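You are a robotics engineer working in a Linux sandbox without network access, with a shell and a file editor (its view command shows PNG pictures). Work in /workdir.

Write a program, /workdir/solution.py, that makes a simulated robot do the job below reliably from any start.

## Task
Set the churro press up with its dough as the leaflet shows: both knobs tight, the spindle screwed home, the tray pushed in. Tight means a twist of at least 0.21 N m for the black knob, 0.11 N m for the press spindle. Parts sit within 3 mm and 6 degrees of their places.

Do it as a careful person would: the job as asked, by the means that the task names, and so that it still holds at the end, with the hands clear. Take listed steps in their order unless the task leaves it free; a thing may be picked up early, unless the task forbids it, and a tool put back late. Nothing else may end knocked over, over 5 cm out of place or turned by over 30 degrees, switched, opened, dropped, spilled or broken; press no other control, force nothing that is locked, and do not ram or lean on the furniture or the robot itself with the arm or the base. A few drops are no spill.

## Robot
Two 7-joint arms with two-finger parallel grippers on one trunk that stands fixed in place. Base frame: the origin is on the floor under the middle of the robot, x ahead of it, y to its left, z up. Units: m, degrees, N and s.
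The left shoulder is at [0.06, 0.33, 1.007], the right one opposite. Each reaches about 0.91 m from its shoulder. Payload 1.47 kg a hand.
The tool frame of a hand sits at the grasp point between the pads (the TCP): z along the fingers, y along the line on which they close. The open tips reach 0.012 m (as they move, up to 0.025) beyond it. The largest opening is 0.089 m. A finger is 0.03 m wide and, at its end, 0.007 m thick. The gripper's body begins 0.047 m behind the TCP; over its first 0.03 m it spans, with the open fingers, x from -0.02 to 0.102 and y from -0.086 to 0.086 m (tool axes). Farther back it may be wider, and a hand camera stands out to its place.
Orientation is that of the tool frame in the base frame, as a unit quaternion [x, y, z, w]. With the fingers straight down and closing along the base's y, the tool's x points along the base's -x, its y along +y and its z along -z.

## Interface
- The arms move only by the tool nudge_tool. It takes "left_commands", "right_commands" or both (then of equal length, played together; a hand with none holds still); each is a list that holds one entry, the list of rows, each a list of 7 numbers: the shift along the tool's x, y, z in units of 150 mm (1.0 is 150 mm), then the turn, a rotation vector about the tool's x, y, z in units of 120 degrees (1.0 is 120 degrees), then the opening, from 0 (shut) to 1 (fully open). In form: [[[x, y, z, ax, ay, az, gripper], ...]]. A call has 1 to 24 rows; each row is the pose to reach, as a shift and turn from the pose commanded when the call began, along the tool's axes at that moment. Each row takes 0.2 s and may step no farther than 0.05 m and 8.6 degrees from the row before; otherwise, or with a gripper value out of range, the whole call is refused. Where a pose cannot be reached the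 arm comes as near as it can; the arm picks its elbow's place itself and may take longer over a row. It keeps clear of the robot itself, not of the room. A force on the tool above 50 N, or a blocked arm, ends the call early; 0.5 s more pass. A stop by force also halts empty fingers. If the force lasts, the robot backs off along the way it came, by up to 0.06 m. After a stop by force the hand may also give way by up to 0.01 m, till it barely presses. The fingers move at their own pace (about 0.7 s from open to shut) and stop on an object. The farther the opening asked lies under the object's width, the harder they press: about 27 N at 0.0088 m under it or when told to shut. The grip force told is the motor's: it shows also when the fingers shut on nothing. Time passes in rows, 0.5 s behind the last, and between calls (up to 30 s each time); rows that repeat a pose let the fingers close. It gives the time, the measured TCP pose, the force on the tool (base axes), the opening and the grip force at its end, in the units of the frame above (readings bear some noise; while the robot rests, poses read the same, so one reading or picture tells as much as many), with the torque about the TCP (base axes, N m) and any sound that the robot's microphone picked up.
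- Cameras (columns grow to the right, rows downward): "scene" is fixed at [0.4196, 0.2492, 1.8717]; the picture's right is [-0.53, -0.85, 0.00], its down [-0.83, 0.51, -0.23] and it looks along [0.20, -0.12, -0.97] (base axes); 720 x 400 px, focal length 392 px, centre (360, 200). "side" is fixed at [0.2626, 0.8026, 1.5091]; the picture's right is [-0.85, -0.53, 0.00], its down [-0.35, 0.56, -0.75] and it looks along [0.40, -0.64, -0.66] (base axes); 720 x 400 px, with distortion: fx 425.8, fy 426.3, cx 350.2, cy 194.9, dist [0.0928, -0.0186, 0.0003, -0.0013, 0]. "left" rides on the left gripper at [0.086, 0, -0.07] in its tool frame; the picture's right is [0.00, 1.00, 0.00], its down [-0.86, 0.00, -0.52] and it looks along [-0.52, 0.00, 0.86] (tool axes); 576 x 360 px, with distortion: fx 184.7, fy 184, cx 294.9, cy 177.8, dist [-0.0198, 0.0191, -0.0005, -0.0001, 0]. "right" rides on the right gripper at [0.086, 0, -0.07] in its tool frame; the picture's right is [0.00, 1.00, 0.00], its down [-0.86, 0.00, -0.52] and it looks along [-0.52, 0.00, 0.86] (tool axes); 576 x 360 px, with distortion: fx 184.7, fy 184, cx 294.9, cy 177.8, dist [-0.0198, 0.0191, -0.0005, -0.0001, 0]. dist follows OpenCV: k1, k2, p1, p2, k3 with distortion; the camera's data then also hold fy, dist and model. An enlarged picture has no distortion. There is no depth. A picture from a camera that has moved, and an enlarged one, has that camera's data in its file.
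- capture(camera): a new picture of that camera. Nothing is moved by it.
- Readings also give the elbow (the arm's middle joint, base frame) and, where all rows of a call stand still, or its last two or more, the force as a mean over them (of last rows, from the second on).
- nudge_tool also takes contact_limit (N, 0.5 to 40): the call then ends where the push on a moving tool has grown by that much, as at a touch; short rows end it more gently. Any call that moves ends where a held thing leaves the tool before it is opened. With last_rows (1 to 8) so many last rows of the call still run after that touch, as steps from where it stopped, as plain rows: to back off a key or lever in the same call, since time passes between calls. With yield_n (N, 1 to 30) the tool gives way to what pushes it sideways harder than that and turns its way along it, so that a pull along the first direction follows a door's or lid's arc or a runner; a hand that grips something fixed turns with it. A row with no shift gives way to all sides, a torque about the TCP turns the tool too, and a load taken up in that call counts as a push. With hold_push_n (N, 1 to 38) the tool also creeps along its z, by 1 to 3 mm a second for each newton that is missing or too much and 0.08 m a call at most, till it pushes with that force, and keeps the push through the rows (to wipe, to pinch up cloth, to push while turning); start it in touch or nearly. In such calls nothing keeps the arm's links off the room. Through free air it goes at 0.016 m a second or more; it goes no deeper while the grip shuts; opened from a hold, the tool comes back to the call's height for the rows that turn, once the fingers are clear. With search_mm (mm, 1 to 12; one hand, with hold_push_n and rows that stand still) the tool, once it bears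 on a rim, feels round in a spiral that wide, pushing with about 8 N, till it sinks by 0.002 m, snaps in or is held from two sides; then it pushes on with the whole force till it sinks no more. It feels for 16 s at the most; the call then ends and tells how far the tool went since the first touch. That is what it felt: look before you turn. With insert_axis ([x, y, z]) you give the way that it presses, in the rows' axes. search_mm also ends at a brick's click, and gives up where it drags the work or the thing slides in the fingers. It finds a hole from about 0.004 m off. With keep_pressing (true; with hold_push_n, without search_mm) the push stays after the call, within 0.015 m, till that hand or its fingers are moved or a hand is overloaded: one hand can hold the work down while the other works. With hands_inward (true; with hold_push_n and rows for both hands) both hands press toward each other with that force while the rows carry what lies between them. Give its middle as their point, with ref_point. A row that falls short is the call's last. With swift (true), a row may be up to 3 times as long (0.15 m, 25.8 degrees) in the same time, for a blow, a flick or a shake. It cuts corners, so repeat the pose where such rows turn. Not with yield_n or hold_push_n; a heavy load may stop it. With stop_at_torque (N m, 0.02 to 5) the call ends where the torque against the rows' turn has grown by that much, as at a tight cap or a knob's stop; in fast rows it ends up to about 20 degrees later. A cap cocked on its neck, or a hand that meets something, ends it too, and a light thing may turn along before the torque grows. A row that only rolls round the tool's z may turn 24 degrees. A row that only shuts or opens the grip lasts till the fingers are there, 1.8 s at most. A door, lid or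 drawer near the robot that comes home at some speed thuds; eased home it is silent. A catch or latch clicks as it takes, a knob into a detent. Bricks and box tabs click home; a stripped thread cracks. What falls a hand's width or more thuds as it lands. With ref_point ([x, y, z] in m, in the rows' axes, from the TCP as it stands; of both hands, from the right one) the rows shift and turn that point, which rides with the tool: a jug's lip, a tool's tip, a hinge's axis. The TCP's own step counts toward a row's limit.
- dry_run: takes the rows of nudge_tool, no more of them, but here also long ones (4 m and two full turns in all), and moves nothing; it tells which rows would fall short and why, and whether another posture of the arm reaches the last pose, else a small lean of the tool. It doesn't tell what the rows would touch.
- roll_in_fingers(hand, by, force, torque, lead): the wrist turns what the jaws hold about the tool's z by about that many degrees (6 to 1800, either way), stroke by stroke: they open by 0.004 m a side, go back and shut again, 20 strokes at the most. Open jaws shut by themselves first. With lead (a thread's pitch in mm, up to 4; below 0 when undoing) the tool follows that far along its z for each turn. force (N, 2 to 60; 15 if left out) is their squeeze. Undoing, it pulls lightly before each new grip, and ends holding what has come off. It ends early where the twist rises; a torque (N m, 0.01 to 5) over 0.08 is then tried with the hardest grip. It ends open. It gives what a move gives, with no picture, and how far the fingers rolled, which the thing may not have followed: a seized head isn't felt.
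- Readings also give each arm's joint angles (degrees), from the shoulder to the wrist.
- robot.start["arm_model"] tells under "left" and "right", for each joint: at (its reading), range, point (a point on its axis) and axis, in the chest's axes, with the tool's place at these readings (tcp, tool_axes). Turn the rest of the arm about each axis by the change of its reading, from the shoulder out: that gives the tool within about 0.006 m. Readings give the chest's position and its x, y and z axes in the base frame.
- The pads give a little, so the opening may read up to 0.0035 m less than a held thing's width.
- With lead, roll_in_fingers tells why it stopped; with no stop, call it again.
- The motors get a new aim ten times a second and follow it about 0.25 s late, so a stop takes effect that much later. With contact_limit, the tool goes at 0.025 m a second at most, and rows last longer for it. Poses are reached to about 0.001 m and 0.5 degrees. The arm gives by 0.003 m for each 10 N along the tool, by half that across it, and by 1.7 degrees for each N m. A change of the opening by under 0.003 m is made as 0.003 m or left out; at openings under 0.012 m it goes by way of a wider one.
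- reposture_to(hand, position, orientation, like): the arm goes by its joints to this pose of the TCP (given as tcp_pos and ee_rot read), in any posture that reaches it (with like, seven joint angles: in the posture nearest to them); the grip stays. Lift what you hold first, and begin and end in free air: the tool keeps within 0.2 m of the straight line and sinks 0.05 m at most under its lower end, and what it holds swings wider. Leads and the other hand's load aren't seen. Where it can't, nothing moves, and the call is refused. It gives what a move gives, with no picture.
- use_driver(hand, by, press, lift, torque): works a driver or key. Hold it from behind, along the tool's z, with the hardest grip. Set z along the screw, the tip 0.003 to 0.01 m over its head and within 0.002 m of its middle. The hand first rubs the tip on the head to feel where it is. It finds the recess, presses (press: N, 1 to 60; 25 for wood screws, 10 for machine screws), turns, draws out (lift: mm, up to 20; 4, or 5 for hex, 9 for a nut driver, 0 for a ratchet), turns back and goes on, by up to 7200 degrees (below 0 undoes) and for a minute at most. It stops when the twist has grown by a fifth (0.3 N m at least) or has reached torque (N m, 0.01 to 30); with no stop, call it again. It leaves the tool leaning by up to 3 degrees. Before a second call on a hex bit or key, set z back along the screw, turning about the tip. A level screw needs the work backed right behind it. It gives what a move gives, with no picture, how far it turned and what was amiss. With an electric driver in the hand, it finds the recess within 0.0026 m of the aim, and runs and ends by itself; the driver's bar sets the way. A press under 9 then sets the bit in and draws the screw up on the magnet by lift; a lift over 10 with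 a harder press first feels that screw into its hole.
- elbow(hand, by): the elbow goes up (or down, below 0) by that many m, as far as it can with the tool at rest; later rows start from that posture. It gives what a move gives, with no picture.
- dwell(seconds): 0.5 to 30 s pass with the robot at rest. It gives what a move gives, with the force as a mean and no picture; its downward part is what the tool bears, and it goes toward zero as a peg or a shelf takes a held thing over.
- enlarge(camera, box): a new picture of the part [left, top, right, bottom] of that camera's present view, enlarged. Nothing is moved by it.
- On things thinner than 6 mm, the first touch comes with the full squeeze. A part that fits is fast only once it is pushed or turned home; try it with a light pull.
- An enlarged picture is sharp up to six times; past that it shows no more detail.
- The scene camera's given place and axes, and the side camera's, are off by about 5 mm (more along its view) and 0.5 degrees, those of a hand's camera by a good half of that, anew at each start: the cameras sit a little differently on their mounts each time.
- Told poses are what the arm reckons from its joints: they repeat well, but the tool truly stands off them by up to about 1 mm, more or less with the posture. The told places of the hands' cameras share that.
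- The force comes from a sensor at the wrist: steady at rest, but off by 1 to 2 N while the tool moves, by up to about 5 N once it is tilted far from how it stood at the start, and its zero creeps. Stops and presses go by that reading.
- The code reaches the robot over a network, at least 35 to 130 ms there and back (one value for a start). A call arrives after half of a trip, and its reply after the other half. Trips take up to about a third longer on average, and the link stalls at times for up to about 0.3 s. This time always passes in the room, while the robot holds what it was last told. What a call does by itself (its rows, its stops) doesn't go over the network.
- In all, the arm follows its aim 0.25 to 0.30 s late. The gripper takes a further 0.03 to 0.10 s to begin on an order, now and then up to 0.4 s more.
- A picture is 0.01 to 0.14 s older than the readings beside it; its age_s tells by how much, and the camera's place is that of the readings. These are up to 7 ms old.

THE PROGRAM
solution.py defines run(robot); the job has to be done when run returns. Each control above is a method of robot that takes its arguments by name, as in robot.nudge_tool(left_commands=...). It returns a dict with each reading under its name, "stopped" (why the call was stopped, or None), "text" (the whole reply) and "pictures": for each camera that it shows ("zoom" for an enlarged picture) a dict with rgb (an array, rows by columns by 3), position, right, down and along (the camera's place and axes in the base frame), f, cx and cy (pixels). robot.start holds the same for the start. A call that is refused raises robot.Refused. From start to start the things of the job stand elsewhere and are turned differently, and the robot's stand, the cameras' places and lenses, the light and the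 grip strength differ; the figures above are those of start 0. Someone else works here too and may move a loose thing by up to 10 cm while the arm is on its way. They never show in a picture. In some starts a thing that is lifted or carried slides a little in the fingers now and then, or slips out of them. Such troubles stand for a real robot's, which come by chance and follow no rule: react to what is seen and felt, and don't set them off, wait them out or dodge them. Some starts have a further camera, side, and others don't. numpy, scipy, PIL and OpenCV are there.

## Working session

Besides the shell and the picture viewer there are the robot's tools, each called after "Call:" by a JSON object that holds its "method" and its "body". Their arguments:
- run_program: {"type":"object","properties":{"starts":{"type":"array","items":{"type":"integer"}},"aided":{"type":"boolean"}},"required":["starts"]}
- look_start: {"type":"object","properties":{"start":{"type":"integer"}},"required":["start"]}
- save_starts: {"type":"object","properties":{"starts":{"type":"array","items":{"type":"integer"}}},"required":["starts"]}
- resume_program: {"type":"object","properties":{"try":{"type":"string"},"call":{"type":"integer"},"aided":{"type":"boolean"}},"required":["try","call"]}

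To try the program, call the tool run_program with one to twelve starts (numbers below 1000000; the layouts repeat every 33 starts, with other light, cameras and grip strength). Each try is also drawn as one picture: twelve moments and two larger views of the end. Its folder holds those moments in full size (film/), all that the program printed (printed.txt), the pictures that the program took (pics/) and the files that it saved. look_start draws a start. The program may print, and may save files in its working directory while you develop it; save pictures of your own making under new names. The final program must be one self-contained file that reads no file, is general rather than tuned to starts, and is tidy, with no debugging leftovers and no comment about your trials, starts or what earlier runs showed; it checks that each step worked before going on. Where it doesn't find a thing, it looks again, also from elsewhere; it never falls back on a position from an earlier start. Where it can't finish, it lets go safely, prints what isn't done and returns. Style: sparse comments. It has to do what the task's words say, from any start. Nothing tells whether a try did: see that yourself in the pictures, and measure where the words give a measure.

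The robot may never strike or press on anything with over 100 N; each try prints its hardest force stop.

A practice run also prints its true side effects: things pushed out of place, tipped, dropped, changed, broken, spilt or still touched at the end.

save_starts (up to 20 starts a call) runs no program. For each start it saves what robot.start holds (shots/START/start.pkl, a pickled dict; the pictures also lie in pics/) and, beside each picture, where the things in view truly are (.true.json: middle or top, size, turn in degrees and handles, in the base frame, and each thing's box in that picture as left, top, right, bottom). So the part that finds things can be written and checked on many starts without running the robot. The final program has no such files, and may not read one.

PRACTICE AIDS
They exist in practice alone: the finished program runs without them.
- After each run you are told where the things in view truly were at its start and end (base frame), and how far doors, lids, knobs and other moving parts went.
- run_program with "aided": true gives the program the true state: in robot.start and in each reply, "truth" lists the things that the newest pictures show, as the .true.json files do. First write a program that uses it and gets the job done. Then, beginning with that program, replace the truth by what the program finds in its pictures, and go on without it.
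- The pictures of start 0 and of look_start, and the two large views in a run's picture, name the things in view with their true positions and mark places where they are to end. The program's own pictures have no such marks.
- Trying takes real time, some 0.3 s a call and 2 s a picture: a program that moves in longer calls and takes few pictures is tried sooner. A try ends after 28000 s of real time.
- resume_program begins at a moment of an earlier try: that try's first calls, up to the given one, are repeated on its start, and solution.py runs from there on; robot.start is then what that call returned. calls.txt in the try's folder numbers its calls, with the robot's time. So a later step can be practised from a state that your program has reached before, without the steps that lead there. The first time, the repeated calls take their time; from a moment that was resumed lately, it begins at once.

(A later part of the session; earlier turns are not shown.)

```bash
cd /workdir && ls && wc -l src/* && cat build.py full.py e14.py
```

```text
base0.py
build.py
dev.py
e1.py
e10.py
e11.py
e12.py
e13.py
e14.py
e2.py
e3.py
e4.py
e5.py
e6.py
e7.py
e8.py
e9.py
ev.sh
exp1.py
fm.py
fm2.py
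full.py
k0.py
lg.sh
mont.py
pics
pm.py
runs
shots
sm.sh
solution.py
src
src_028
start0
t1.py
t1.txt
t10.py
t11.py
t12.py
t2.py
t3.py
t4.py
t5.py
t6.py
t7.py
t8.py
t9.py
v0.py
  125 src/a_geom.py
  182 src/b_shapes.py
  247 src/b_view.py
  176 src/c_arm.py
  646 src/d_job.py
   65 src/z_debug.py
 1441 total
import sys,base64,pickle,glob
# build.py [exp.py [run_dir checkpoint]]
s=''.join(open(f'/workdir/src/{f}.py').read().rstrip('\n')+'\n\n\n' for f in('a_geom','b_shapes','b_view','c_arm','d_job')).rstrip('\n')+'\n'
if len(sys.argv)>1:
    r=''
    if len(sys.argv)>2:
        d=glob.glob(f'/workdir/runs/{sys.argv[2]}*')[0]; b=open(f'{d}/cp_{sys.argv[3]}.pkl','rb').read(); r=base64.b64encode(b).decode(); print(d,'call',pickle.loads(b)['call'])
    s+=open('/workdir/src/z_debug.py').read()+f'RESUME={r!r}\n'+open(sys.argv[1]).read()
open('/workdir/solution.py','w').write(s); compile(s,'s','exec')
def run(robot):
    job=make_job(robot)
    try:
        for i,(name,step) in enumerate(job.steps()):
            if i<FIRST: continue
            log('STEP',i,name,job.left.state.get('clock'),job.right.state.get('clock')); job.persist(step); checkpoint(job,str(i))
        for h in (job.left,job.right): job.park(h)
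        log('DONE')
    except Exception: log(traceback.format_exc())
FIRST=0
def run(robot):
    job=make_job(robot); rng=np.random.default_rng(int(abs(robot.start['right_tcp_pos'][0])*1e4)); L,R=job.left,job.right
    keep=lambda v: dict(picture=v.picture,eye=tuple(v.eye),tool=tuple(v.tool),gap=v.gap)
    for k,(hand,thing) in enumerate([(L,job.piston),(L,job.seal),(L,job.die),(L,job.barrel),(L,job.spindle),(R,job.knobs[0]),(R,job.dough),(R,job.knobs[1]),(R,job.yoke)]):
        try:
            shape=thing.shape
            held,_=job.take(hand,thing,upright(np.array([0,0,LEVELS[shape].home])*MM))
            log('GRIP',shape.name,hand.gap/MM,hand.squeeze)
            hand.go(hand.pose.raised(0.035),step=0.01); held=job.sight_held(hand,shape,held)
            start=hand.pose; n=8; j=rng.integers(1,n)
            hand.play([(start.raised(0.024*(i+1)),hand.opening if i<j else GRIPS[shape].thick*MM+rng.uniform(.003,.008)) for i in range(n)])
            hand.load=None; hand.set_gap(0.06); job.rise(hand); job.robot.dwell(seconds=3)
            D=start.world(held.p); was=thing.pose; thing.pose=None
            h=hand.facing(D)
            def goal(place,back,side):
                h=hand.facing(place)
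                for b in np.arange(back,0.36,0.02):
                    g=Pose(np.r_[(place-b*ahead(h)+side*ahead(h+90))[:2],TABLE+0.27],leaning(h,35))
                    if hand.chain.slack(g)>0.05: break
                return g
            hand.travel(goal(D,0.1,0)); views=[keep(hand.look(np.r_[D[:2],TABLE],0.36))]
            r=job.robot.enlarge(camera=hand.side,box=[0,0,576,360]); views.append(keep(View(r['pictures']['zoom'],hand.mount,hand.pose,hand.gap)))
            truth=r['truth']; mine=[t for t in truth if t['name']==NAMES[shape.name]]
            if shape is KNOB and len(mine)>1:
                o=[t for t in job.knobs if t is not thing][0]
                if o.pose: mine.sort(key=lambda t:-apart(t['centre'],o.pose.p))
            if mine:
                t=mine[0]; P=np.array(t['centre'])+np.r_[rng.normal(0,.006,2),0]
                log('DROP',k,shape.name,'from',round(35+24*j),'moved',round(apart(P,D)/MM),'tilt',t['tilt'],t['foot_top_z'],t['centre'])
                if shape is not SEAL:
                  for back,side in((0.12,0.13),(0.12,-0.13),(0.26,0)):
                    hand.go(goal(P,back,side)); views.append(keep(hand.look(P,0.16)))
            else: log('DROP',k,shape.name,'unseen')
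            pickle.dump(dict(views=views,truth=truth,mine=mine[:1],name=shape.name,D=D,scenery=[(a.name,tuple(b)) for a,b in job.scenery()]),open(f'drop{k}.pkl','wb'))
            if mine: thing.pose=upright([*t['centre'][:2],TABLE])
        except Exception:
            log('ERR',k,traceback.format_exc().split('\n')[-2])
            try: job.put_back(hand)
            except Exception: pass
```

```bash
cd /workdir && cat src/d_job.py
```

```text
# ---------------------------------------------------------------- the job

# In mm: where the pads' lowest corners go on the part (height, aside), the part's thickness there, and the
# openings to come down with, to hold with and to let go with. The leans are in order of preference.
Grip = namedtuple("Grip", "height aside thick wide shut loose leans")
GRIPS = {
    DIE: Grip(22.5, 0, 43, 58, 0, 52, (38, 42, 46)),
    SEAL: Grip(0.7, 25, 5, 18, 0, 13, (38, 42, 46)),
    BARREL: Grip(72, 0, 51, 66, 0, 60, (35, 40, 30, 45)),
    DOUGH: Grip(41, 0, 36, 56, 35, 48, (35, 40, 30, 45)),
    PISTON: Grip(13.5, 0, 16, 32, 0, 22, (30, 35, 25, 40, 45)),
    YOKE: Grip(11.5, 0, 28, 44, 0, 38, (35, 40, 30, 45, 50)),
    KNOB: Grip(2, 0, 30, 44, 0, 38, (42, 46, 38, 50, 34, 54, 30, 58)),
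    SPINDLE: Grip(78, 0, 45, 62, 0, 55, (30, 35, 25, 40, 45)),
    TRAY: Grip(4.5, 73.7, 3, 24, 0, 14, (30, 35, 25, 40)),
}
# The height of a part's foot over the stand's, in mm: where it enters, where it is let go, where it belongs.
Levels = namedtuple("Levels", "entry release home")
LEVELS = {
    DIE: Levels(70, 54, 54), SEAL: Levels(88, 85, 75), BARREL: Levels(88, 80, 80), DOUGH: Levels(180, 144, 88),
    PISTON: Levels(180, 169.5, 146), YOKE: Levels(200, 180.5, 180.5), KNOB: Levels(200, 198, 190.5),
    SPINDLE: Levels(206, 203, 178), TRAY: Levels(20, 14, 14),
}
# Pitch in mm, length in degrees, the hand's stroke in degrees, the pads' height in mm, and the twist to reach.
Thread = namedtuple("Thread", "pitch length stroke height tight")
THREADS = {KNOB: Thread(1.25, 2160, 60, 5, 0.3), SPINDLE: Thread(6.0, 1440, 90, 80, 0.17)}
# What a hand holds, the tool's pose where it took it, and its thickness.
Load = namedtuple("Load", "thing origin thick")
# A fallen part's tilt afterwards, how good the grip is, the tool's pose, the thickness, the lean to set it down with.
Turn = namedtuple("Turn", "tilt worth pick thick lean")
CRUISE = TABLE + 0.23


def tool_on(pose, grip, heading, lean, side=1):
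    """The tool's pose for this grip on a part that stands upright."""
    corner = upright(pose.p, heading).at(0, side * grip.aside * MM, grip.height * MM).p
    return grip_pose(corner, heading, lean, grip.thick * MM)


def pinches(shape, pose):
    """Where the pads can meet on a fallen part, round its waist or by its ends.

    Each is a point, the line of closing, the thickness there, and two rows of spots that both need the pads on them.
    """
    body, axis = shape.solids[0], pose.R[:, 2]
    level = np.cross(axis, UP if 3 < pose.tilt < 177 else ahead(0))
    level /= np.linalg.norm(level)
    length, spread = (body.high - body.low) * MM, (0.5 * body.long if shape.period else 2) * MM

    def spots(along, across):
        return np.linspace(-1, 1, 7)[:, None] * along + np.array([across, -across])[:, None]

    for spin, share in itertools.product(range(0, 360, 15), (0, 0.3, -0.3) if length > 0.03 else (0,)):
        line = turned(axis * spin) @ level
        yield (pose.world(shape.waist) + share * length * axis, line, 2 * body.long * MM,
               spots(axis * min(length / 2, 0.007), np.cross(axis, line) * spread))
    for side in (1, -1) if shape.height < 0.04 else ():
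        yield pose.at(z=shape.height / 2).p, axis * side, shape.height, spots(UP * 0.005, level * 0.003)


def turning_grips(shape, pose):
    """Ways to take a fallen part and to pitch it to a tilt at which it rests, or so near that it tips there."""
    leans = np.arange(-35, 61, 2.5)
    ends = [leaning(0, lean) for lean in leans]
    aside, bite = np.mgrid[-12:13:2, -2:15:2].reshape(2, -1) * MM
    for point, line, thick, spots in pinches(shape, pose):
        if abs(line[2]) > 0.55:
            continue
        forward = np.cross(UP, line) / math.hypot(*line[:2])
        offsets = np.c_[aside, 0 * aside, tip_reach(thick) - bite]
        for lean in leans[::2]:
            R = turned(line * lean) @ np.column_stack([forward, line, np.cross(forward, line)])
            held, inside = R.T @ pose.R, offsets[:, None, None] + spots @ R
            cover = ((abs(inside[..., 0]) < 0.015) & (inside[..., 2] < tip_reach(thick))).mean(2).min(1)
            cover *= point[2] - offsets @ R[2] - hand_depth(R, thick) > TABLE + 0.0007
            tilts = np.degrees(np.arccos(np.clip([end[2] @ held[:, 2] for end in ends], -1, 1)))
            tilts = tilts if 180 in shape.rests else np.minimum(tilts, 180 - tilts)
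            for tilt, short in itertools.product(shape.rests, (0, 10, 20)):
                misses = abs(tilts - tilt - short) + 0.001 * abs(leans - 20)
                i = misses.argmin()
                if misses[i] > 2 or tilt > pose.tilt + 30 or short and not 0 < tilt < pose.tilt - 60:
                    continue
                fall = (hand_depth(ends[i], thick) - shape.depth(ends[i] @ held)
                        - (R.T @ (point - pose.p) - offsets) @ ends[i][2])
                worth = (0.008 * cover - np.maximum(fall + 0.001, 0) - 0.05 * np.hypot(aside, bite - 0.008)
                         - ((cover < 0.4) | (fall > 0.003)))
                if worth.max() > -0.5:
                    cost = 1e-4 * short + 0.008 * abs(line[2]) + 0.05 * np.linalg.norm(point - pose.world(shape.waist))
                    yield Turn(tilt, worth.max() - cost - 2e-5 * abs(lean - 10),
                               Pose(point - R @ offsets[worth.argmax()], R), thick, leans[i])


class Thing:
    """A loose thing with its pose on the table, or a fitted part with its seat in the stand's frame."""

    def __init__(self, shape, floor=0):
        self.shape = shape
        self.floor = self.first_floor = TABLE + floor * MM
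        self.pose = self.seat = self.stood = None
        self.turned = 0.0
        self.trust = 2  # attempts left that count on finding it upright


class Job:
    def __init__(self, robot):
        self.robot = robot
        self.left, self.right = Hand(robot, "left"), Hand(robot, "right")
        self.stand, self.block, self.dish = Thing(STAND), Thing(BLOCK), Thing(DISH)
        self.die, self.seal, self.barrel = Thing(DIE, 14), Thing(SEAL), Thing(BARREL)
        self.dough, self.piston, self.yoke = Thing(DOUGH, 4), Thing(PISTON), Thing(YOKE)
        self.knobs, self.spindle, self.tray = [Thing(KNOB), Thing(KNOB)], Thing(SPINDLE, 4), Thing(TRAY)
        self.things = [self.stand, self.block, self.dish, self.die, self.seal, self.barrel, self.dough,
                       self.piston, self.yoke, *self.knobs, self.spindle, self.tray]

    def scenery(self, but=()):
        return [(t.shape, self.stand.pose @ t.seat if t.seat else t.pose)
                for t in self.things if (t.pose or t.seat) and t not in but]

    def fitted(self, stand, but=None):
        return [(t.shape, stand @ t.seat) for t in self.things if t.seat and t is not but]

    @property
    def headroom(self):
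        """A height over the table at which the empty hand passes over everything."""
        return 0.35 if self.spindle.seat else 0.27

    # ------------------------------------------------------------ finding

    def locate(self, view, thing):
        """Updates a loose thing's pose if the picture shows it."""
        shape, found = thing.shape, []
        rivals = [pose for other, pose in self.scenery(but=[thing]) if other.colour == shape.colour]
        for score, pose in view.patches(shape, thing.floor, 4):
            if score > 0.4 and all(apart(pose.p, rival.p) > 0.025 for rival in rivals):
                large = shape.size > 0.1
                fit = view.fit(shape, pose, 0.022 if large else 0.008, 6 if large else 45, doubt=(20, 20, 4, 0, 0, 20),
                               others=self.fitted(pose) if thing is self.stand else ())
                if fit.match > max(0.5, 1.2 - score):
                    found.append((score + fit.match - (2 * apart(pose.p, thing.pose.p) if thing.pose else 0), fit.pose))
        if found:
            pose = max(found, key=lambda item: item[0])[1]
            thing.pose = upright([*pose.p[:2], thing.floor], pose.heading)
        return bool(found)

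    def look_down(self, hand, place, size, back=0.1, aside=0.0):
        """A picture of a place from high above."""
        heading = hand.facing(place)
        for back in np.arange(back, 0.4, 0.02):
            goal = Pose(upright([*place[:2], TABLE + self.headroom], heading).at(-back, aside).p, leaning(heading, 35))
            if hand.chain.slack(goal) > 0.05:
                break
        self.take_turn(hand)
        hand.travel(goal)
        return hand.look(place, size)

    def look_over(self, hand, place, size):
        """Tells which loose things stand round a place."""
        view = self.look_down(hand, np.r_[place[:2], TABLE], size)
        return [t for t in self.things if not t.seat and t.trust >= 0 and self.locate(view, t)]

    def places(self, hand, thing, count):
        """Where to look for a thing: where it was last, then over the hand's side of the table."""
        side = 1 if hand is self.left else -1
        usual = ((0.68, 0.25), (0.62, 0.1), (0.7, 0.4), (0.84, 0.3), (0.54, 0.4), (0.52, 0.15), (0.82, 0.0))
        return ([thing.pose.p] if thing.pose else []) + [np.array([x, 0.1 + side * y, TABLE]) for x, y in usual[:count]]

    def find(self, hand, thing):
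        """Tells whether the thing is to be seen standing."""
        return any(thing in self.look_over(hand, place, 0.34)
                   and (apart(place, thing.pose.p) < 0.1 or thing in self.look_over(hand, thing.pose.p, 0.34))
                   for place in self.places(hand, thing, 3))

    def search(self, hand, thing):
        """The pose of a part that may lie anywhere and any way up."""
        shape, known = thing.shape, self.scenery(but=[thing])
        tried = [pose.p for other, pose in known if other is shape]
        for place in self.places(hand, thing, 7):
            view, leads = self.look_down(hand, np.r_[place[:2], TABLE], 0.36), []
            for score, pose in view.patches(shape, TABLE, 6, fallen=True):
                fit = any_way_up([view], shape, pose.p, [0.003, thing.first_floor - TABLE], known)
                leads.append((score + fit.match, fit.pose.world(shape.waist)))
            for score, waist in sorted(leads, key=lambda lead: -lead[0]):
                if score > 0.95 and all(apart(waist, other) > 0.025 for other in tried):
                    tried.append(waist)
                    views = [self.look_down(hand, waist, 0.18, *offset) for offset in ((0.12, 0.13), (0.26, 0), (0.12, -0.13))]
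                    fit = any_way_up(views, shape, waist, [0, 0.005, 0.013, 0.03], known)
                    log("LEAD", round(score, 2), round(fit.match, 2), fp(fit.pose))
                    if fit.match > 0.52:
                        return fit.pose
        raise Failed(f"the {shape.name} is nowhere to be seen")

    def take_turn(self, hand):
        """Parks the other hand and lifts this one clear of everything."""
        self.park(self.right if hand is self.left else self.left)
        self.rise(hand)

    @staticmethod
    def rise(hand):
        if hand.pose.p[2] < TABLE + 0.08:
            hand.go(hand.pose.raised(0.08), step=0.02)
        if hand.pose.p[2] < TABLE + 0.26:
            hand.go(hand.perch(hand.pose))

    def park(self, hand):
        goal = Pose(np.array([0.47, 0.5 if hand is self.left else -0.42, TABLE + 0.32]), leaning(0, 25))
        if np.linalg.norm(hand.pose.p - goal.p) > 0.02:
            self.rise(hand)
            hand.travel(goal)

    def calibrate(self, hand):
        """Finds how the hand's camera is mounted, from several views of the stand."""
        hand.mount = ORIGIN
        if not self.find(hand, self.stand):
            raise Retry("the stand is not to be seen")
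        stand, views = self.stand.pose, []
        hole = stand.at(z=SHELF * MM).p
        for swing, least in ((0, 31), (-40, 25), (0, 52), (40, 40)):
            for lean in range(least, 60, 3):
                eye = Pose(hole, leaning(hand.facing(hole) + swing, lean) @ LENS.R).at(z=-0.03 - self.headroom)
                goal = eye @ LENS.inverse()
                if hand.chain.slack(goal) > 0.03:
                    break
            hand.go(goal)
            views.append(hand.look(hole, 0.22))
        fits = [view.fit(STAND, stand, 0.018, 3, 0.009, FREE, self.fitted(stand)) for view in views]
        for _ in range(2):
            mount, stand, _ = solve_mount(views, fits)
            fits = [View(view.picture, mount, view.tool, view.gap).fit(STAND, stand, 0.004, doubt=FREE, others=self.fitted(stand)) for view in views]
            fits = [Fit(view.eye @ mount.inverse() @ view.eye.inverse() @ fit.pose, fit.match) for view, fit in zip(views, fits)]
        hand.mount, hand.stand, error = solve_mount(views, fits)
        if error > 0.8 or min(fit.match for fit in fits) < 0.55:
            raise Retry("the views of the stand disagree")

    def sight_stand(self, hand, others=()):
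        """Measures the stand afresh, if enough of it shows from where the hand is."""
        view = hand.look(hand.stand.at(-0.01, 0, SHELF * MM).p, 0.21)
        others = self.fitted(hand.stand) + list(others)
        if len(view.outline(STAND, hand.stand, others)[0]) >= 80:
            fit = view.refine(STAND, hand.stand, others=others)
            if fit.match < 0.6:
                fit = best(fit, view.fit(STAND, hand.stand, 0.008, 1.5, others=others))
            if fit.match < 0.35:
                hand.stand = None
                raise Retry("the stand is not where it was")
            if fit.match > 0.6:
                self.stand.pose = hand.stand = upright([*fit.pose.p[:2], hand.stand.p[2]], fit.pose.heading)
        return hand.stand

    # ------------------------------------------------------------ setting a fallen part upright

    def recover(self, hand, thing):
        """Finds a part however it lies and turns it, grip by grip, until it stands."""
        for _ in range(6):
            pose = self.search(hand, thing)
            level = pose.p[2] - thing.shape.depth(pose.R)
            thing.pose = upright([*pose.world(thing.shape.waist)[:2], level], pose.heading)
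            if pose.tilt < 9 or len(thing.shape.rests) == 1:
                floor = min(TABLE, thing.first_floor, key=lambda floor: abs(floor - level))
                thing.floor = floor if abs(floor - level) < 0.003 else level
                thing.pose = thing.pose.raised(thing.floor - level)
                return
            self.look_over(hand, np.array([0.6, hand.chain.shoulder[1], TABLE]), 0.4)
            self.turn_over(hand, thing, pose)
        raise Failed(f"the {thing.shape.name} does not stay upright")

    def spots(self, hand, thing):
        """The best free places on the table to set a part down."""
        y, around = hand.chain.shoulder[1], self.scenery(but=[thing])
        grid = [np.array([x, y + dy, TABLE]) for x in np.arange(0.53, 0.72, 0.02) for dy in np.arange(-0.3, 0.31, 0.02)
                if -0.38 < y + dy < 0.56]
        grid.sort(key=lambda p: 0.15 * apart(p, (0.56, y)) - min(room_for(p[None], 0, around), 0.08))
< truncated lines 272-362 >
...ts pose in the tool's frame and the heading it is to be set down with."""
        if not hand.stand:
            self.calibrate(hand)
        thing.trust -= 1
        if thing.trust < 0 or not self.find(hand, thing):
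            thing.trust = -1
            self.recover(hand, thing)
        shape, grip = thing.shape, GRIPS[thing.shape]
        entry = hand.stand @ seat.raised((LEVELS[shape].entry - LEVELS[shape].home) * MM)
        lean, side, start, end = self.plan(hand, thing, entry)
        pose, above = thing.pose.raised(hand.stand.p[2] - TABLE), shape.height - grip.height * MM
        goal = tool_on(pose, grip, start, lean, side)
        hand.set_gap(grip.wide * MM)
        hand.go(goal.raised(CRUISE + 0.03 - goal.p[2]))
        hand.go(goal.raised(above + 0.02), step=0.025)
        pose = self.sight_loose(hand, shape, pose, 0.012)
        goal = tool_on(pose, grip, start + wrapped(pose.heading - thing.pose.heading) * (shape.period > 0), lean, side)
        hand.go(goal.raised(above + 0.006))
        hand.move(goal, step=0.005, contact_limit=5)
        if hand.pose.p[2] > goal.p[2] + 0.002:
            raise Retry(f"the fingers met something on the way to the {shape.name}")
        pose = self.sight_loose(hand, shape, pose, 0.004)
        goal = tool_on(pose, grip, hand.heading, lean, side)
        if apart(goal.p, hand.pose.p) > 1.2 * MM:
            hand.move(goal, step=0.005, contact_limit=5)
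        self.grasp(hand, thing, grip.thick * MM)
        thing.stood = thing.stood or pose
        if not shape.period:
            pose = upright(pose.p, hand.heading)
        heading = entry.heading if shape.period == 180 else wrapped(end - hand.heading + pose.heading)
        held = hand.pose.inverse() @ pose
        return held if grip.aside else Pose(held.p * [1, 0, 1], held.R), heading

    @staticmethod
    def grasp(hand, thing, thick):
        wide = hand.opening
        hand.set_gap(GRIPS[thing.shape].shut * MM)
        if not hand.holds(thick):
            hand.set_gap(wide)
            raise Retry(f"the fingers missed the {thing.shape.name}")
        hand.load = Load(thing, hand.pose, thick)

    @staticmethod
    def sight_loose(hand, shape, pose, reach):
        fit = hand.look(pose.raised(shape.height * 0.8).p, shape.width * 1.3 + 2 * reach).fit(shape, pose, reach, 5)
        if fit.match < 0.5:
            raise Retry(f"the {shape.name} is not where it was")
        return upright([*fit.pose.p[:2], pose.p[2]], fit.pose.heading)

    def sight_held(self, hand, shape, held, others=()):
        """Measures how the part sits in the fingers; if it has slid, then downward."""
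        if not hand.holds(hand.load.thick):
            raise Retry(f"the {shape.name} has left the fingers")
        pose, shape = hand.pose @ held, SQUEEZED_DOUGH if shape is DOUGH else shape
        view = hand.look(pose.at(z=shape.height * 0.8).p, shape.width * 1.3 + 0.016)

        def fitted(start):
            fit = view.level(shape, start, -np.arange(0, 0.02, 0.004), (1, 1, 5, 0, 1.5, 2), others)
            slid = abs(fit.pose.p[2] - start.p[2]) > 0.0025
            return fit if slid else view.refine(shape, start, (2, 2, 0, 0, 0.3, 2), others)

        fit = fitted(pose)
        if fit.match < 0.75:
            fit = best(fit, fitted(view.sweep(shape, pose, 0.006, 6, 0, others)))
        if fit.match < 0.4:
            raise Retry(f"the {shape.name} is not in the fingers as it was")
        return hand.pose.inverse() @ fit.pose

    # ------------------------------------------------------------ placing

    def carry(self, hand, thing, seat, held, heading):
        """Lifts a part and carries it high over its seat."""
        shape = thing.shape
        hand.go(hand.pose.raised(0.035), step=0.01)
        held = self.sight_held(hand, shape, held)
        hand.go(hand.pose.raised(CRUISE - (hand.pose @ held).p[2]), step=0.025)
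        hand.go(upright([*(hand.stand @ seat).p[:2], CRUISE], heading) @ held.inverse(), step=0.025)

    def insert(self, hand, thing, seat, held, heading):
        """Lines the part up over its seat and lowers it; where it meets a rim, it tries again."""
        shape, levels = thing.shape, LEVELS[thing.shape]

        def foot(height):
            return upright((hand.stand @ seat).p, heading).raised(height * MM - seat.p[2])

        unslid = held
        for _ in range(3):
            for height in (levels.entry + 14, levels.entry + 7):
                held = self.sight_held(hand, shape, held)
                self.sight_stand(hand, [(shape, hand.pose @ held)])
                hand.go(foot(height) @ held.inverse(), step=0.02)
            hand.settle(held.p, foot(levels.entry + 2.5).p)
            hand.move(hand.pose.raised(foot(levels.release - 3).p[2] - hand.pose.world(unslid.p)[2]),
                      step=0.003, contact_limit=5)
            missing = hand.pose.world(held.p)[2] - foot(levels.release).p[2]
            log("MISSING", shape.name, round(missing / MM, 1))
            if self.start_thread(hand, hand.pose.world(held.p)) if shape in THREADS else missing < 0.003:
                thing.turned = 30.0
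                return hand.pose @ held
            hand.go(hand.pose.raised(0.018 + foot(levels.entry).p[2] - hand.pose.world(held.p)[2]), step=0.005)
        raise Retry(f"the {shape.name} does not go into its place")

    @staticmethod
    def start_thread(hand, axis):
        """Gives a part its first turn; tells whether it then holds against a light pull."""
        hand.swing(axis, -30, -UP * 0.3 * MM, hand.opening)
        before = hand.pose
        holds = hand.move(before.raised(0.006), step=0.002, contact_limit=4) and hand.gap > 0.01
        if holds:
            hand.move(before, step=0.002)
        return holds

    def sight_fitted(self, hand, thing, seat):
        """Where a part sits on the stand, in the stand's frame."""
        shape = thing.shape
        stand = self.sight_stand(hand, [(shape, hand.stand @ seat)] if not thing.seat else ())
        pose, others = stand @ seat, [(STAND, stand)] + self.fitted(stand, but=thing)
        view = hand.look(pose.at(z=shape.height).p, shape.width * 1.3 + 0.016)
        fit = best(*(view.level(shape, start, np.arange(-0.004, 0.013, 0.004), (2, 2, 5, 0.5, 0.5, 10), others)
                     for start in (pose, view.sweep(shape, pose, 0.003, 30 * (shape in THREADS), 0, others))))
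        return Fit(stand.inverse() @ fit.pose, fit.match)

    @staticmethod
    def let_go(hand):
        grip = GRIPS[hand.load.thing.shape]
        hand.set_gap(hand.load.thick + (grip.loose - grip.thick) * MM)
        hand.load = None
        hand.go(hand.pose.raised(0.04), step=0.02)

    def fit_part(self, hand, thing, seat):
        shape = thing.shape
        held, heading = self.take(hand, thing, seat)
        self.carry(hand, thing, seat, held, heading)
        pose = self.insert(hand, thing, seat, held, heading)
        self.let_go(hand)
        hand.set_gap(max(GRIPS[shape].loose, 50) * MM)
        if shape in THREADS:
            seat = hand.stand.inverse() @ upright([*(hand.stand @ seat).p[:2], pose.p[2]], pose.heading)
        fit = self.sight_fitted(hand, thing, seat)
        log("SEATED", shape.name, fp(fit.pose), (fit.pose.p - seat.p) / MM, round(fit.match, 2))
        if fit.match < 0.4 or apart(fit.pose.p, seat.p) > 0.003 or abs(fit.pose.p[2] - seat.p[2]) > 0.005:
            log("DOUBT", shape.name)
            fit = Fit(seat, 0)
        thing.seat = upright([*fit.pose.p[:2], fit.pose.p[2] if shape in THREADS else seat.p[2]], fit.pose.heading)

    # ------------------------------------------------------------ screwing

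    def screw(self, hand, thing):
        """Runs a part down its thread, stroke by stroke, and tightens it."""
        shape, thread = thing.shape, THREADS[thing.shape]
        grip = GRIPS[shape]._replace(height=thread.height)
        self.take_turn(hand)
        if not hand.stand:
            self.calibrate(hand)

        def height():
            return LEVELS[shape].home * MM + thread.pitch * MM * max(0.0, thread.length - thing.turned) / 360

        def tool(heading):
            return tool_on(upright([*axis[:2], hand.stand.p[2] + height()]), grip, heading, lean)

        axis = (hand.stand @ thing.seat).p
        first, middle, last = (hand.facing(axis) + side * thread.stroke / 2 for side in (1, 0, -1))
        for lean in range(30, 58, 2):
            if min(map(hand.chain.slack, (tool(first).raised(0.03), tool(last), tool(middle).raised(0.06)))) > 0.025:
                break
        hand.set_gap(grip.wide * MM)
        if apart(hand.pose.p, axis) > 0.02:
            hand.go(tool(middle).raised(0.06).moved(-0.1 * ahead(middle)))
        hand.go(tool(middle).raised(0.06))
        fit = self.sight_fitted(hand, thing, upright([*thing.seat.p[:2], height()]))
        if fit.match < 0.4:
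            raise Retry(f"the {shape.name} is not to be seen on its thread")
        pose = hand.stand @ fit.pose
        axis = pose.p
        goal = tool(first - (first - pose.heading) % shape.period)
        hand.go(goal.raised(0.03))
        if hand.move(goal, step=0.005, contact_limit=5):
            raise Retry(f"the fingers met something on the way to the {shape.name}")
        zero, probes, firm = hand.twist(axis, 4), 0, 0
        while firm < 2:
            before, rest = hand.heading, thread.length - thing.turned
            room = wrapped(before - last)
            if room < 2:
                turn = wrapped(first - before)
                hand.swing(axis, turn, tool(first).p - hand.pose.swung(UP * turn, axis).p, grip.loose * MM)
                zero = hand.twist(axis, 4) if rest < 200 else zero
                continue
            feeling = rest < 45 or probes > 0
            turn = min(room, 4 if feeling else rest - 40)
            stopped = hand.swing(axis, -turn, -UP * thread.pitch * MM * turn / 360, 0, 7.8,
                                 **({} if feeling else {"stop_at_torque": 0.2}))
            thing.turned += wrapped(before - hand.heading)
            probes = 4 if stopped else probes - 1
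            if feeling:
                twist = hand.twist(axis, 3) - zero
                firm = firm + 1 if twist > thread.tight else 0
                log("TWIST", round(thing.turned), round(twist, 2))
            if not hand.holds(grip.thick * MM) or rest < -200:
                thing.turned = min(thing.turned, thread.length - 45)
                raise Retry(f"the {shape.name} does not follow the fingers")
        hand.set_gap(grip.loose * MM)
        hand.go(hand.pose.raised(0.03), step=0.015)
        hand.go(tool(middle).raised(0.06))
        home = upright([*thing.seat.p[:2], LEVELS[shape].home * MM])
        fit = self.sight_fitted(hand, thing, home)
        log("SCREWED", shape.name, fp(fit.pose), round(fit.match, 2), round(thing.turned))
        thing.seat = upright(home.p, fit.pose.heading)
        hand.go(hand.pose.moved(-0.1 * ahead(middle)))

    # ------------------------------------------------------------ the tray

    def push_tray(self, hand, thing, seat):
        """Sets the tray down between the rails, a little short of the backstop, and pushes it in."""
        held, _ = self.take(hand, thing, seat)

        def tool(x, y, z):
            return hand.stand.at(x, y, z) @ held.inverse()

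        hand.go(hand.pose.raised(0.04), step=0.01)
        held = self.sight_held(hand, TRAY, held)
        for y in (hand.stand.local(hand.pose.world(held.p))[1], 0):
            hand.go(tool(-0.124, y, 0.04), step=0.02)
        held = self.sight_held(hand, TRAY, held)
        hand.go(tool(-0.124, 0, 0.027), step=0.01)
        hand.move(tool(seat.p[0] - 0.02, 0, 0.027), step=0.005, contact_limit=4)
        held = self.sight_held(hand, TRAY, held, [(STAND, hand.stand)])
        self.sight_stand(hand, [(TRAY, hand.pose @ held)])
        hand.settle(held.p, hand.stand.at(seat.p[0] - 0.02, 0, 0.023).p)
        hand.move(hand.pose.raised(-0.014), step=0.003, contact_limit=3)
        log("DOWN", fp(hand.stand.inverse() @ hand.pose @ held))
        hand.move(hand.pose.moved(hand.stand.R @ [0.002, 0, 0.001]))
        hand.move(hand.pose.moved(hand.stand.R @ [0.024, 0, 0]), step=0.002, contact_limit=3.5)
        log("TRAY", fp(hand.stand.inverse() @ hand.pose @ held))
        self.let_go(hand)
        fit = self.sight_fitted(hand, thing, seat)
        log("SEATED", "tray", fp(fit.pose), (fit.pose.p - seat.p) / MM, round(fit.match, 2))
        thing.seat = seat

    # ------------------------------------------------------------ the whole

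    def steps(self):
        left, right = self.left, self.right

        def seat(thing, x=0.0, y=0.0):
            return upright(np.array([x, y, LEVELS[thing.shape].home]) * MM)

        for hand, thing in ((left, self.die), (left, self.seal), (left, self.barrel), (right, self.dough),
                            (left, self.piston), (right, self.yoke)):
            yield f"fit the {thing.shape.name}", functools.partial(self.fit_part, hand, thing, seat(thing))
        for knob, side, y in zip(self.knobs, ("left", "right"), (POST, -POST)):
            yield f"put the {side} knob on", functools.partial(self.fit_part, right, knob, seat(knob, y=y))
        for knob, side in zip(self.knobs, ("left", "right")):
            yield f"tighten the {side} knob", functools.partial(self.screw, left, knob)
        yield "put the spindle in", lambda: self.fit_part(
            left, self.spindle, seat(self.spindle, *self.yoke.seat.p[:2] / MM))
        yield "screw the spindle home", functools.partial(self.screw, left, self.spindle)
        yield "push the tray in", functools.partial(self.push_tray, right, self.tray, seat(self.tray, x=-29.5))

    def put_back(self, hand):
        """Empties a hand: what it still holds goes back to where it was taken from."""
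        if hand.load:
            thing, origin, thick = hand.load
            if hand.holds(thick) and apart(hand.pose.p, origin.p) > 0.01:
                level = CRUISE + origin.p[2] - TABLE + 0.012
                for goal in (hand.pose.raised(level - hand.pose.p[2]), origin.raised(level - origin.p[2]), origin.raised(0.045)):
                    hand.move(goal, step=0.025)
            if hand.holds(thick):
                hand.move(origin.raised(-0.002), step=0.004, contact_limit=3)
            else:
                thing.pose, thing.trust = upright([*hand.pose.p[:2], TABLE]), -1
            self.let_go(hand)
        elif hand.squeeze > 0.8:
            hand.set_gap(hand.gap + 0.01)

    def persist(self, step):
        for _ in range(7):
            try:
                for hand in (self.left, self.right):
                    self.put_back(hand)
                return step()
            except Retry as trouble:
                print(f"Starting this step over: {trouble}.")
                log("RETRY", trouble)
        raise Failed("seven attempts went wrong")
```

```bash
cd /workdir && sed -n 268,366p src/d_job.py
```

```text
        y, around = hand.chain.shoulder[1], self.scenery(but=[thing])
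        grid = [np.array([x, y + dy, TABLE]) for x in np.arange(0.53, 0.72, 0.02) for dy in np.arange(-0.3, 0.31, 0.02)
                if -0.38 < y + dy < 0.56]
        grid.sort(key=lambda p: 0.15 * apart(p, (0.56, y)) - min(room_for(p[None], 0, around), 0.08))
        return grid[:8]

    def plan_turn(self, hand, thing, pose):
        """The tool's poses to take a fallen part and to set it down as near to upright as can be; its thickness."""
        shape, around = thing.shape, self.scenery(but=[thing])
        spots, turns = self.spots(hand, thing), []

        def room_at(tool, thick):
            return min(clearance(tool, thick + 0.011, around), hand.chain.slack(tool.raised(0.08)) - 0.01)

        for turn in turning_grips(shape, pose):
            room = room_at(turn.pick, turn.thick)
            if room > 0:
                turns.append(turn._replace(worth=turn.worth + min(room, 0.005) - 0.02 * (room < 0.001)))
        for tilt, _, pick, thick, lean in sorted(turns, key=lambda turn: (turn.tilt, -turn.worth)):
            if not hand.chain.gets_to(pick, around):
                continue
            held, places = pick.inverse() @ pose, []
            into_block = thing is self.spindle and tilt == 0
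            for spot, heading in itertools.product([thing.stood.p] if into_block else spots, range(-180, 180, 15)):
                rest = shape.lying(spot, leaning(heading, lean) @ held.R)
                place = rest @ held.inverse()
                room, outward = room_at(place, thick), rest.R[:, 2] @ ahead(hand.facing(spot))
                if room > 0.004:
                    places.append((min(room, 0.03) - 0.01 * outward - 5e-5 * abs(heading), place))
            for _, place in sorted(places, key=lambda item: -item[0])[:10]:
                if hand.chain.gets_to(place, around):
                    return pick, place, thick
        raise Failed(f"the {shape.name} lies where the fingers cannot take it")

    def turn_over(self, hand, thing, pose):
        pose = pose.raised(max(0.0, TABLE + thing.shape.depth(pose.R) - pose.p[2]))
        pick, place, thick = self.plan_turn(hand, thing, pose)
        log("TURN", fp(pose), "->", fp(place @ pick.inverse() @ pose), "pick", pick.R[:, 2], pick.R[:, 0], "place", place.R[:, 2], place.R[:, 0], "in hand", pick.local(pose.world(thing.shape.waist)) / MM, thick)
        hand.set_gap(thick + 0.011)
        self.lower(hand, pick, 0.035)
        if hand.pose.p[2] > pick.p[2] + 0.003:
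            raise Retry(f"the fingers met something on the way to the {thing.shape.name}")
        self.grasp(hand, thing, GRIPS[DOUGH].thick * MM if thing is self.dough else thick)
        hand.go(pick.raised(0.08), step=0.015)
        hand.go(hand.perch(pick), step=0.025)
        self.lower(hand, place.raised(-0.003), 0.035)
        if not hand.holds(hand.load.thick) or hand.pose.p[2] > place.p[2] + 0.006:
            raise Retry(f"the {thing.shape.name} did not come down where it should")
        hand.set_gap(thick + 0.012)
        hand.load, thing.pose = None, upright((place @ pick.inverse() @ pose).p)
        hand.go(place.raised(0.08), step=0.015)
        hand.go(hand.perch(place))

    @staticmethod
    def lower(hand, tool, feel):
        """Brings the hand to a pose from high above, feeling its way over the last stretch."""
        hand.travel(hand.perch(tool))
        hand.go(tool.raised(0.08), step=0.025)
        hand.go(tool.raised(feel), step=0.015)
        hand.move(tool, step=0.003, contact_limit=4)

    # ------------------------------------------------------------ taking

    def plan(self, hand, thing, seat):
        """The grip with most room and reach at both ends: lean, side, heading at the table, heading at the seat."""
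        shape, grip = thing.shape, GRIPS[thing.shape]
        around = self.scenery(but=[thing, self.block, self.dish] if thing.floor > TABLE else [thing])
        posts = [(STAND, hand.stand)] if shape in (DIE, SEAL, BARREL) else []
        sweep = (0, -30) if shape in THREADS else (0,)

        def rated(pose, heading, lean, side, gap, scenery):
            tool = tool_on(pose, grip, heading, lean, side)
            room = min(clearance(tool, gap * MM, scenery), hand.chain.slack(tool.raised(0.03)) - 0.015, 0.018)
            return room - 2e-5 * abs(wrapped(heading - hand.facing(pose.p)))

        def near(pose, step):
            first = hand.facing(pose.p) + wrapped(pose.heading - hand.facing(pose.p), step)
            return first + step * np.arange(-(70 // step), 70 // step + 1)

        plans = []
        for (rank, lean), side in itertools.product(enumerate(grip.leans), (1, -1) if shape is SEAL else (1,)):
            if shape in (YOKE, TRAY):
                pairs = [([thing.pose.heading + turn], [seat.heading + turn])
                         for turn in (range(-70, 71, 10) if shape is YOKE else [90])]
            else:
                ends = seat.heading + np.arange(-8, 9, 2) if posts else near(seat, 5)
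                pairs = [(near(thing.pose, shape.period or 5), ends)]
            for starts, ends in pairs:
                room, start = max((rated(thing.pose, h, lean, side, grip.wide, around), h) for h in starts)
                space, end = max((min(rated(seat, h + s, lean, side, grip.loose, posts) for s in sweep), h) for h in ends)
                plans.append((min(room, space + 0.006) + 0.1 * (room + space) - 0.001 * rank, lean, side, start, end))
        return max(plans)[1:]

    def take(self, hand, thing, seat):
        """Grips a part; gives its pose in the tool's frame and the heading it is to be set down with."""
        if not hand.stand:
            self.calibrate(hand)
        thing.trust -= 1
        if thing.trust < 0 or not self.find(hand, thing):
```

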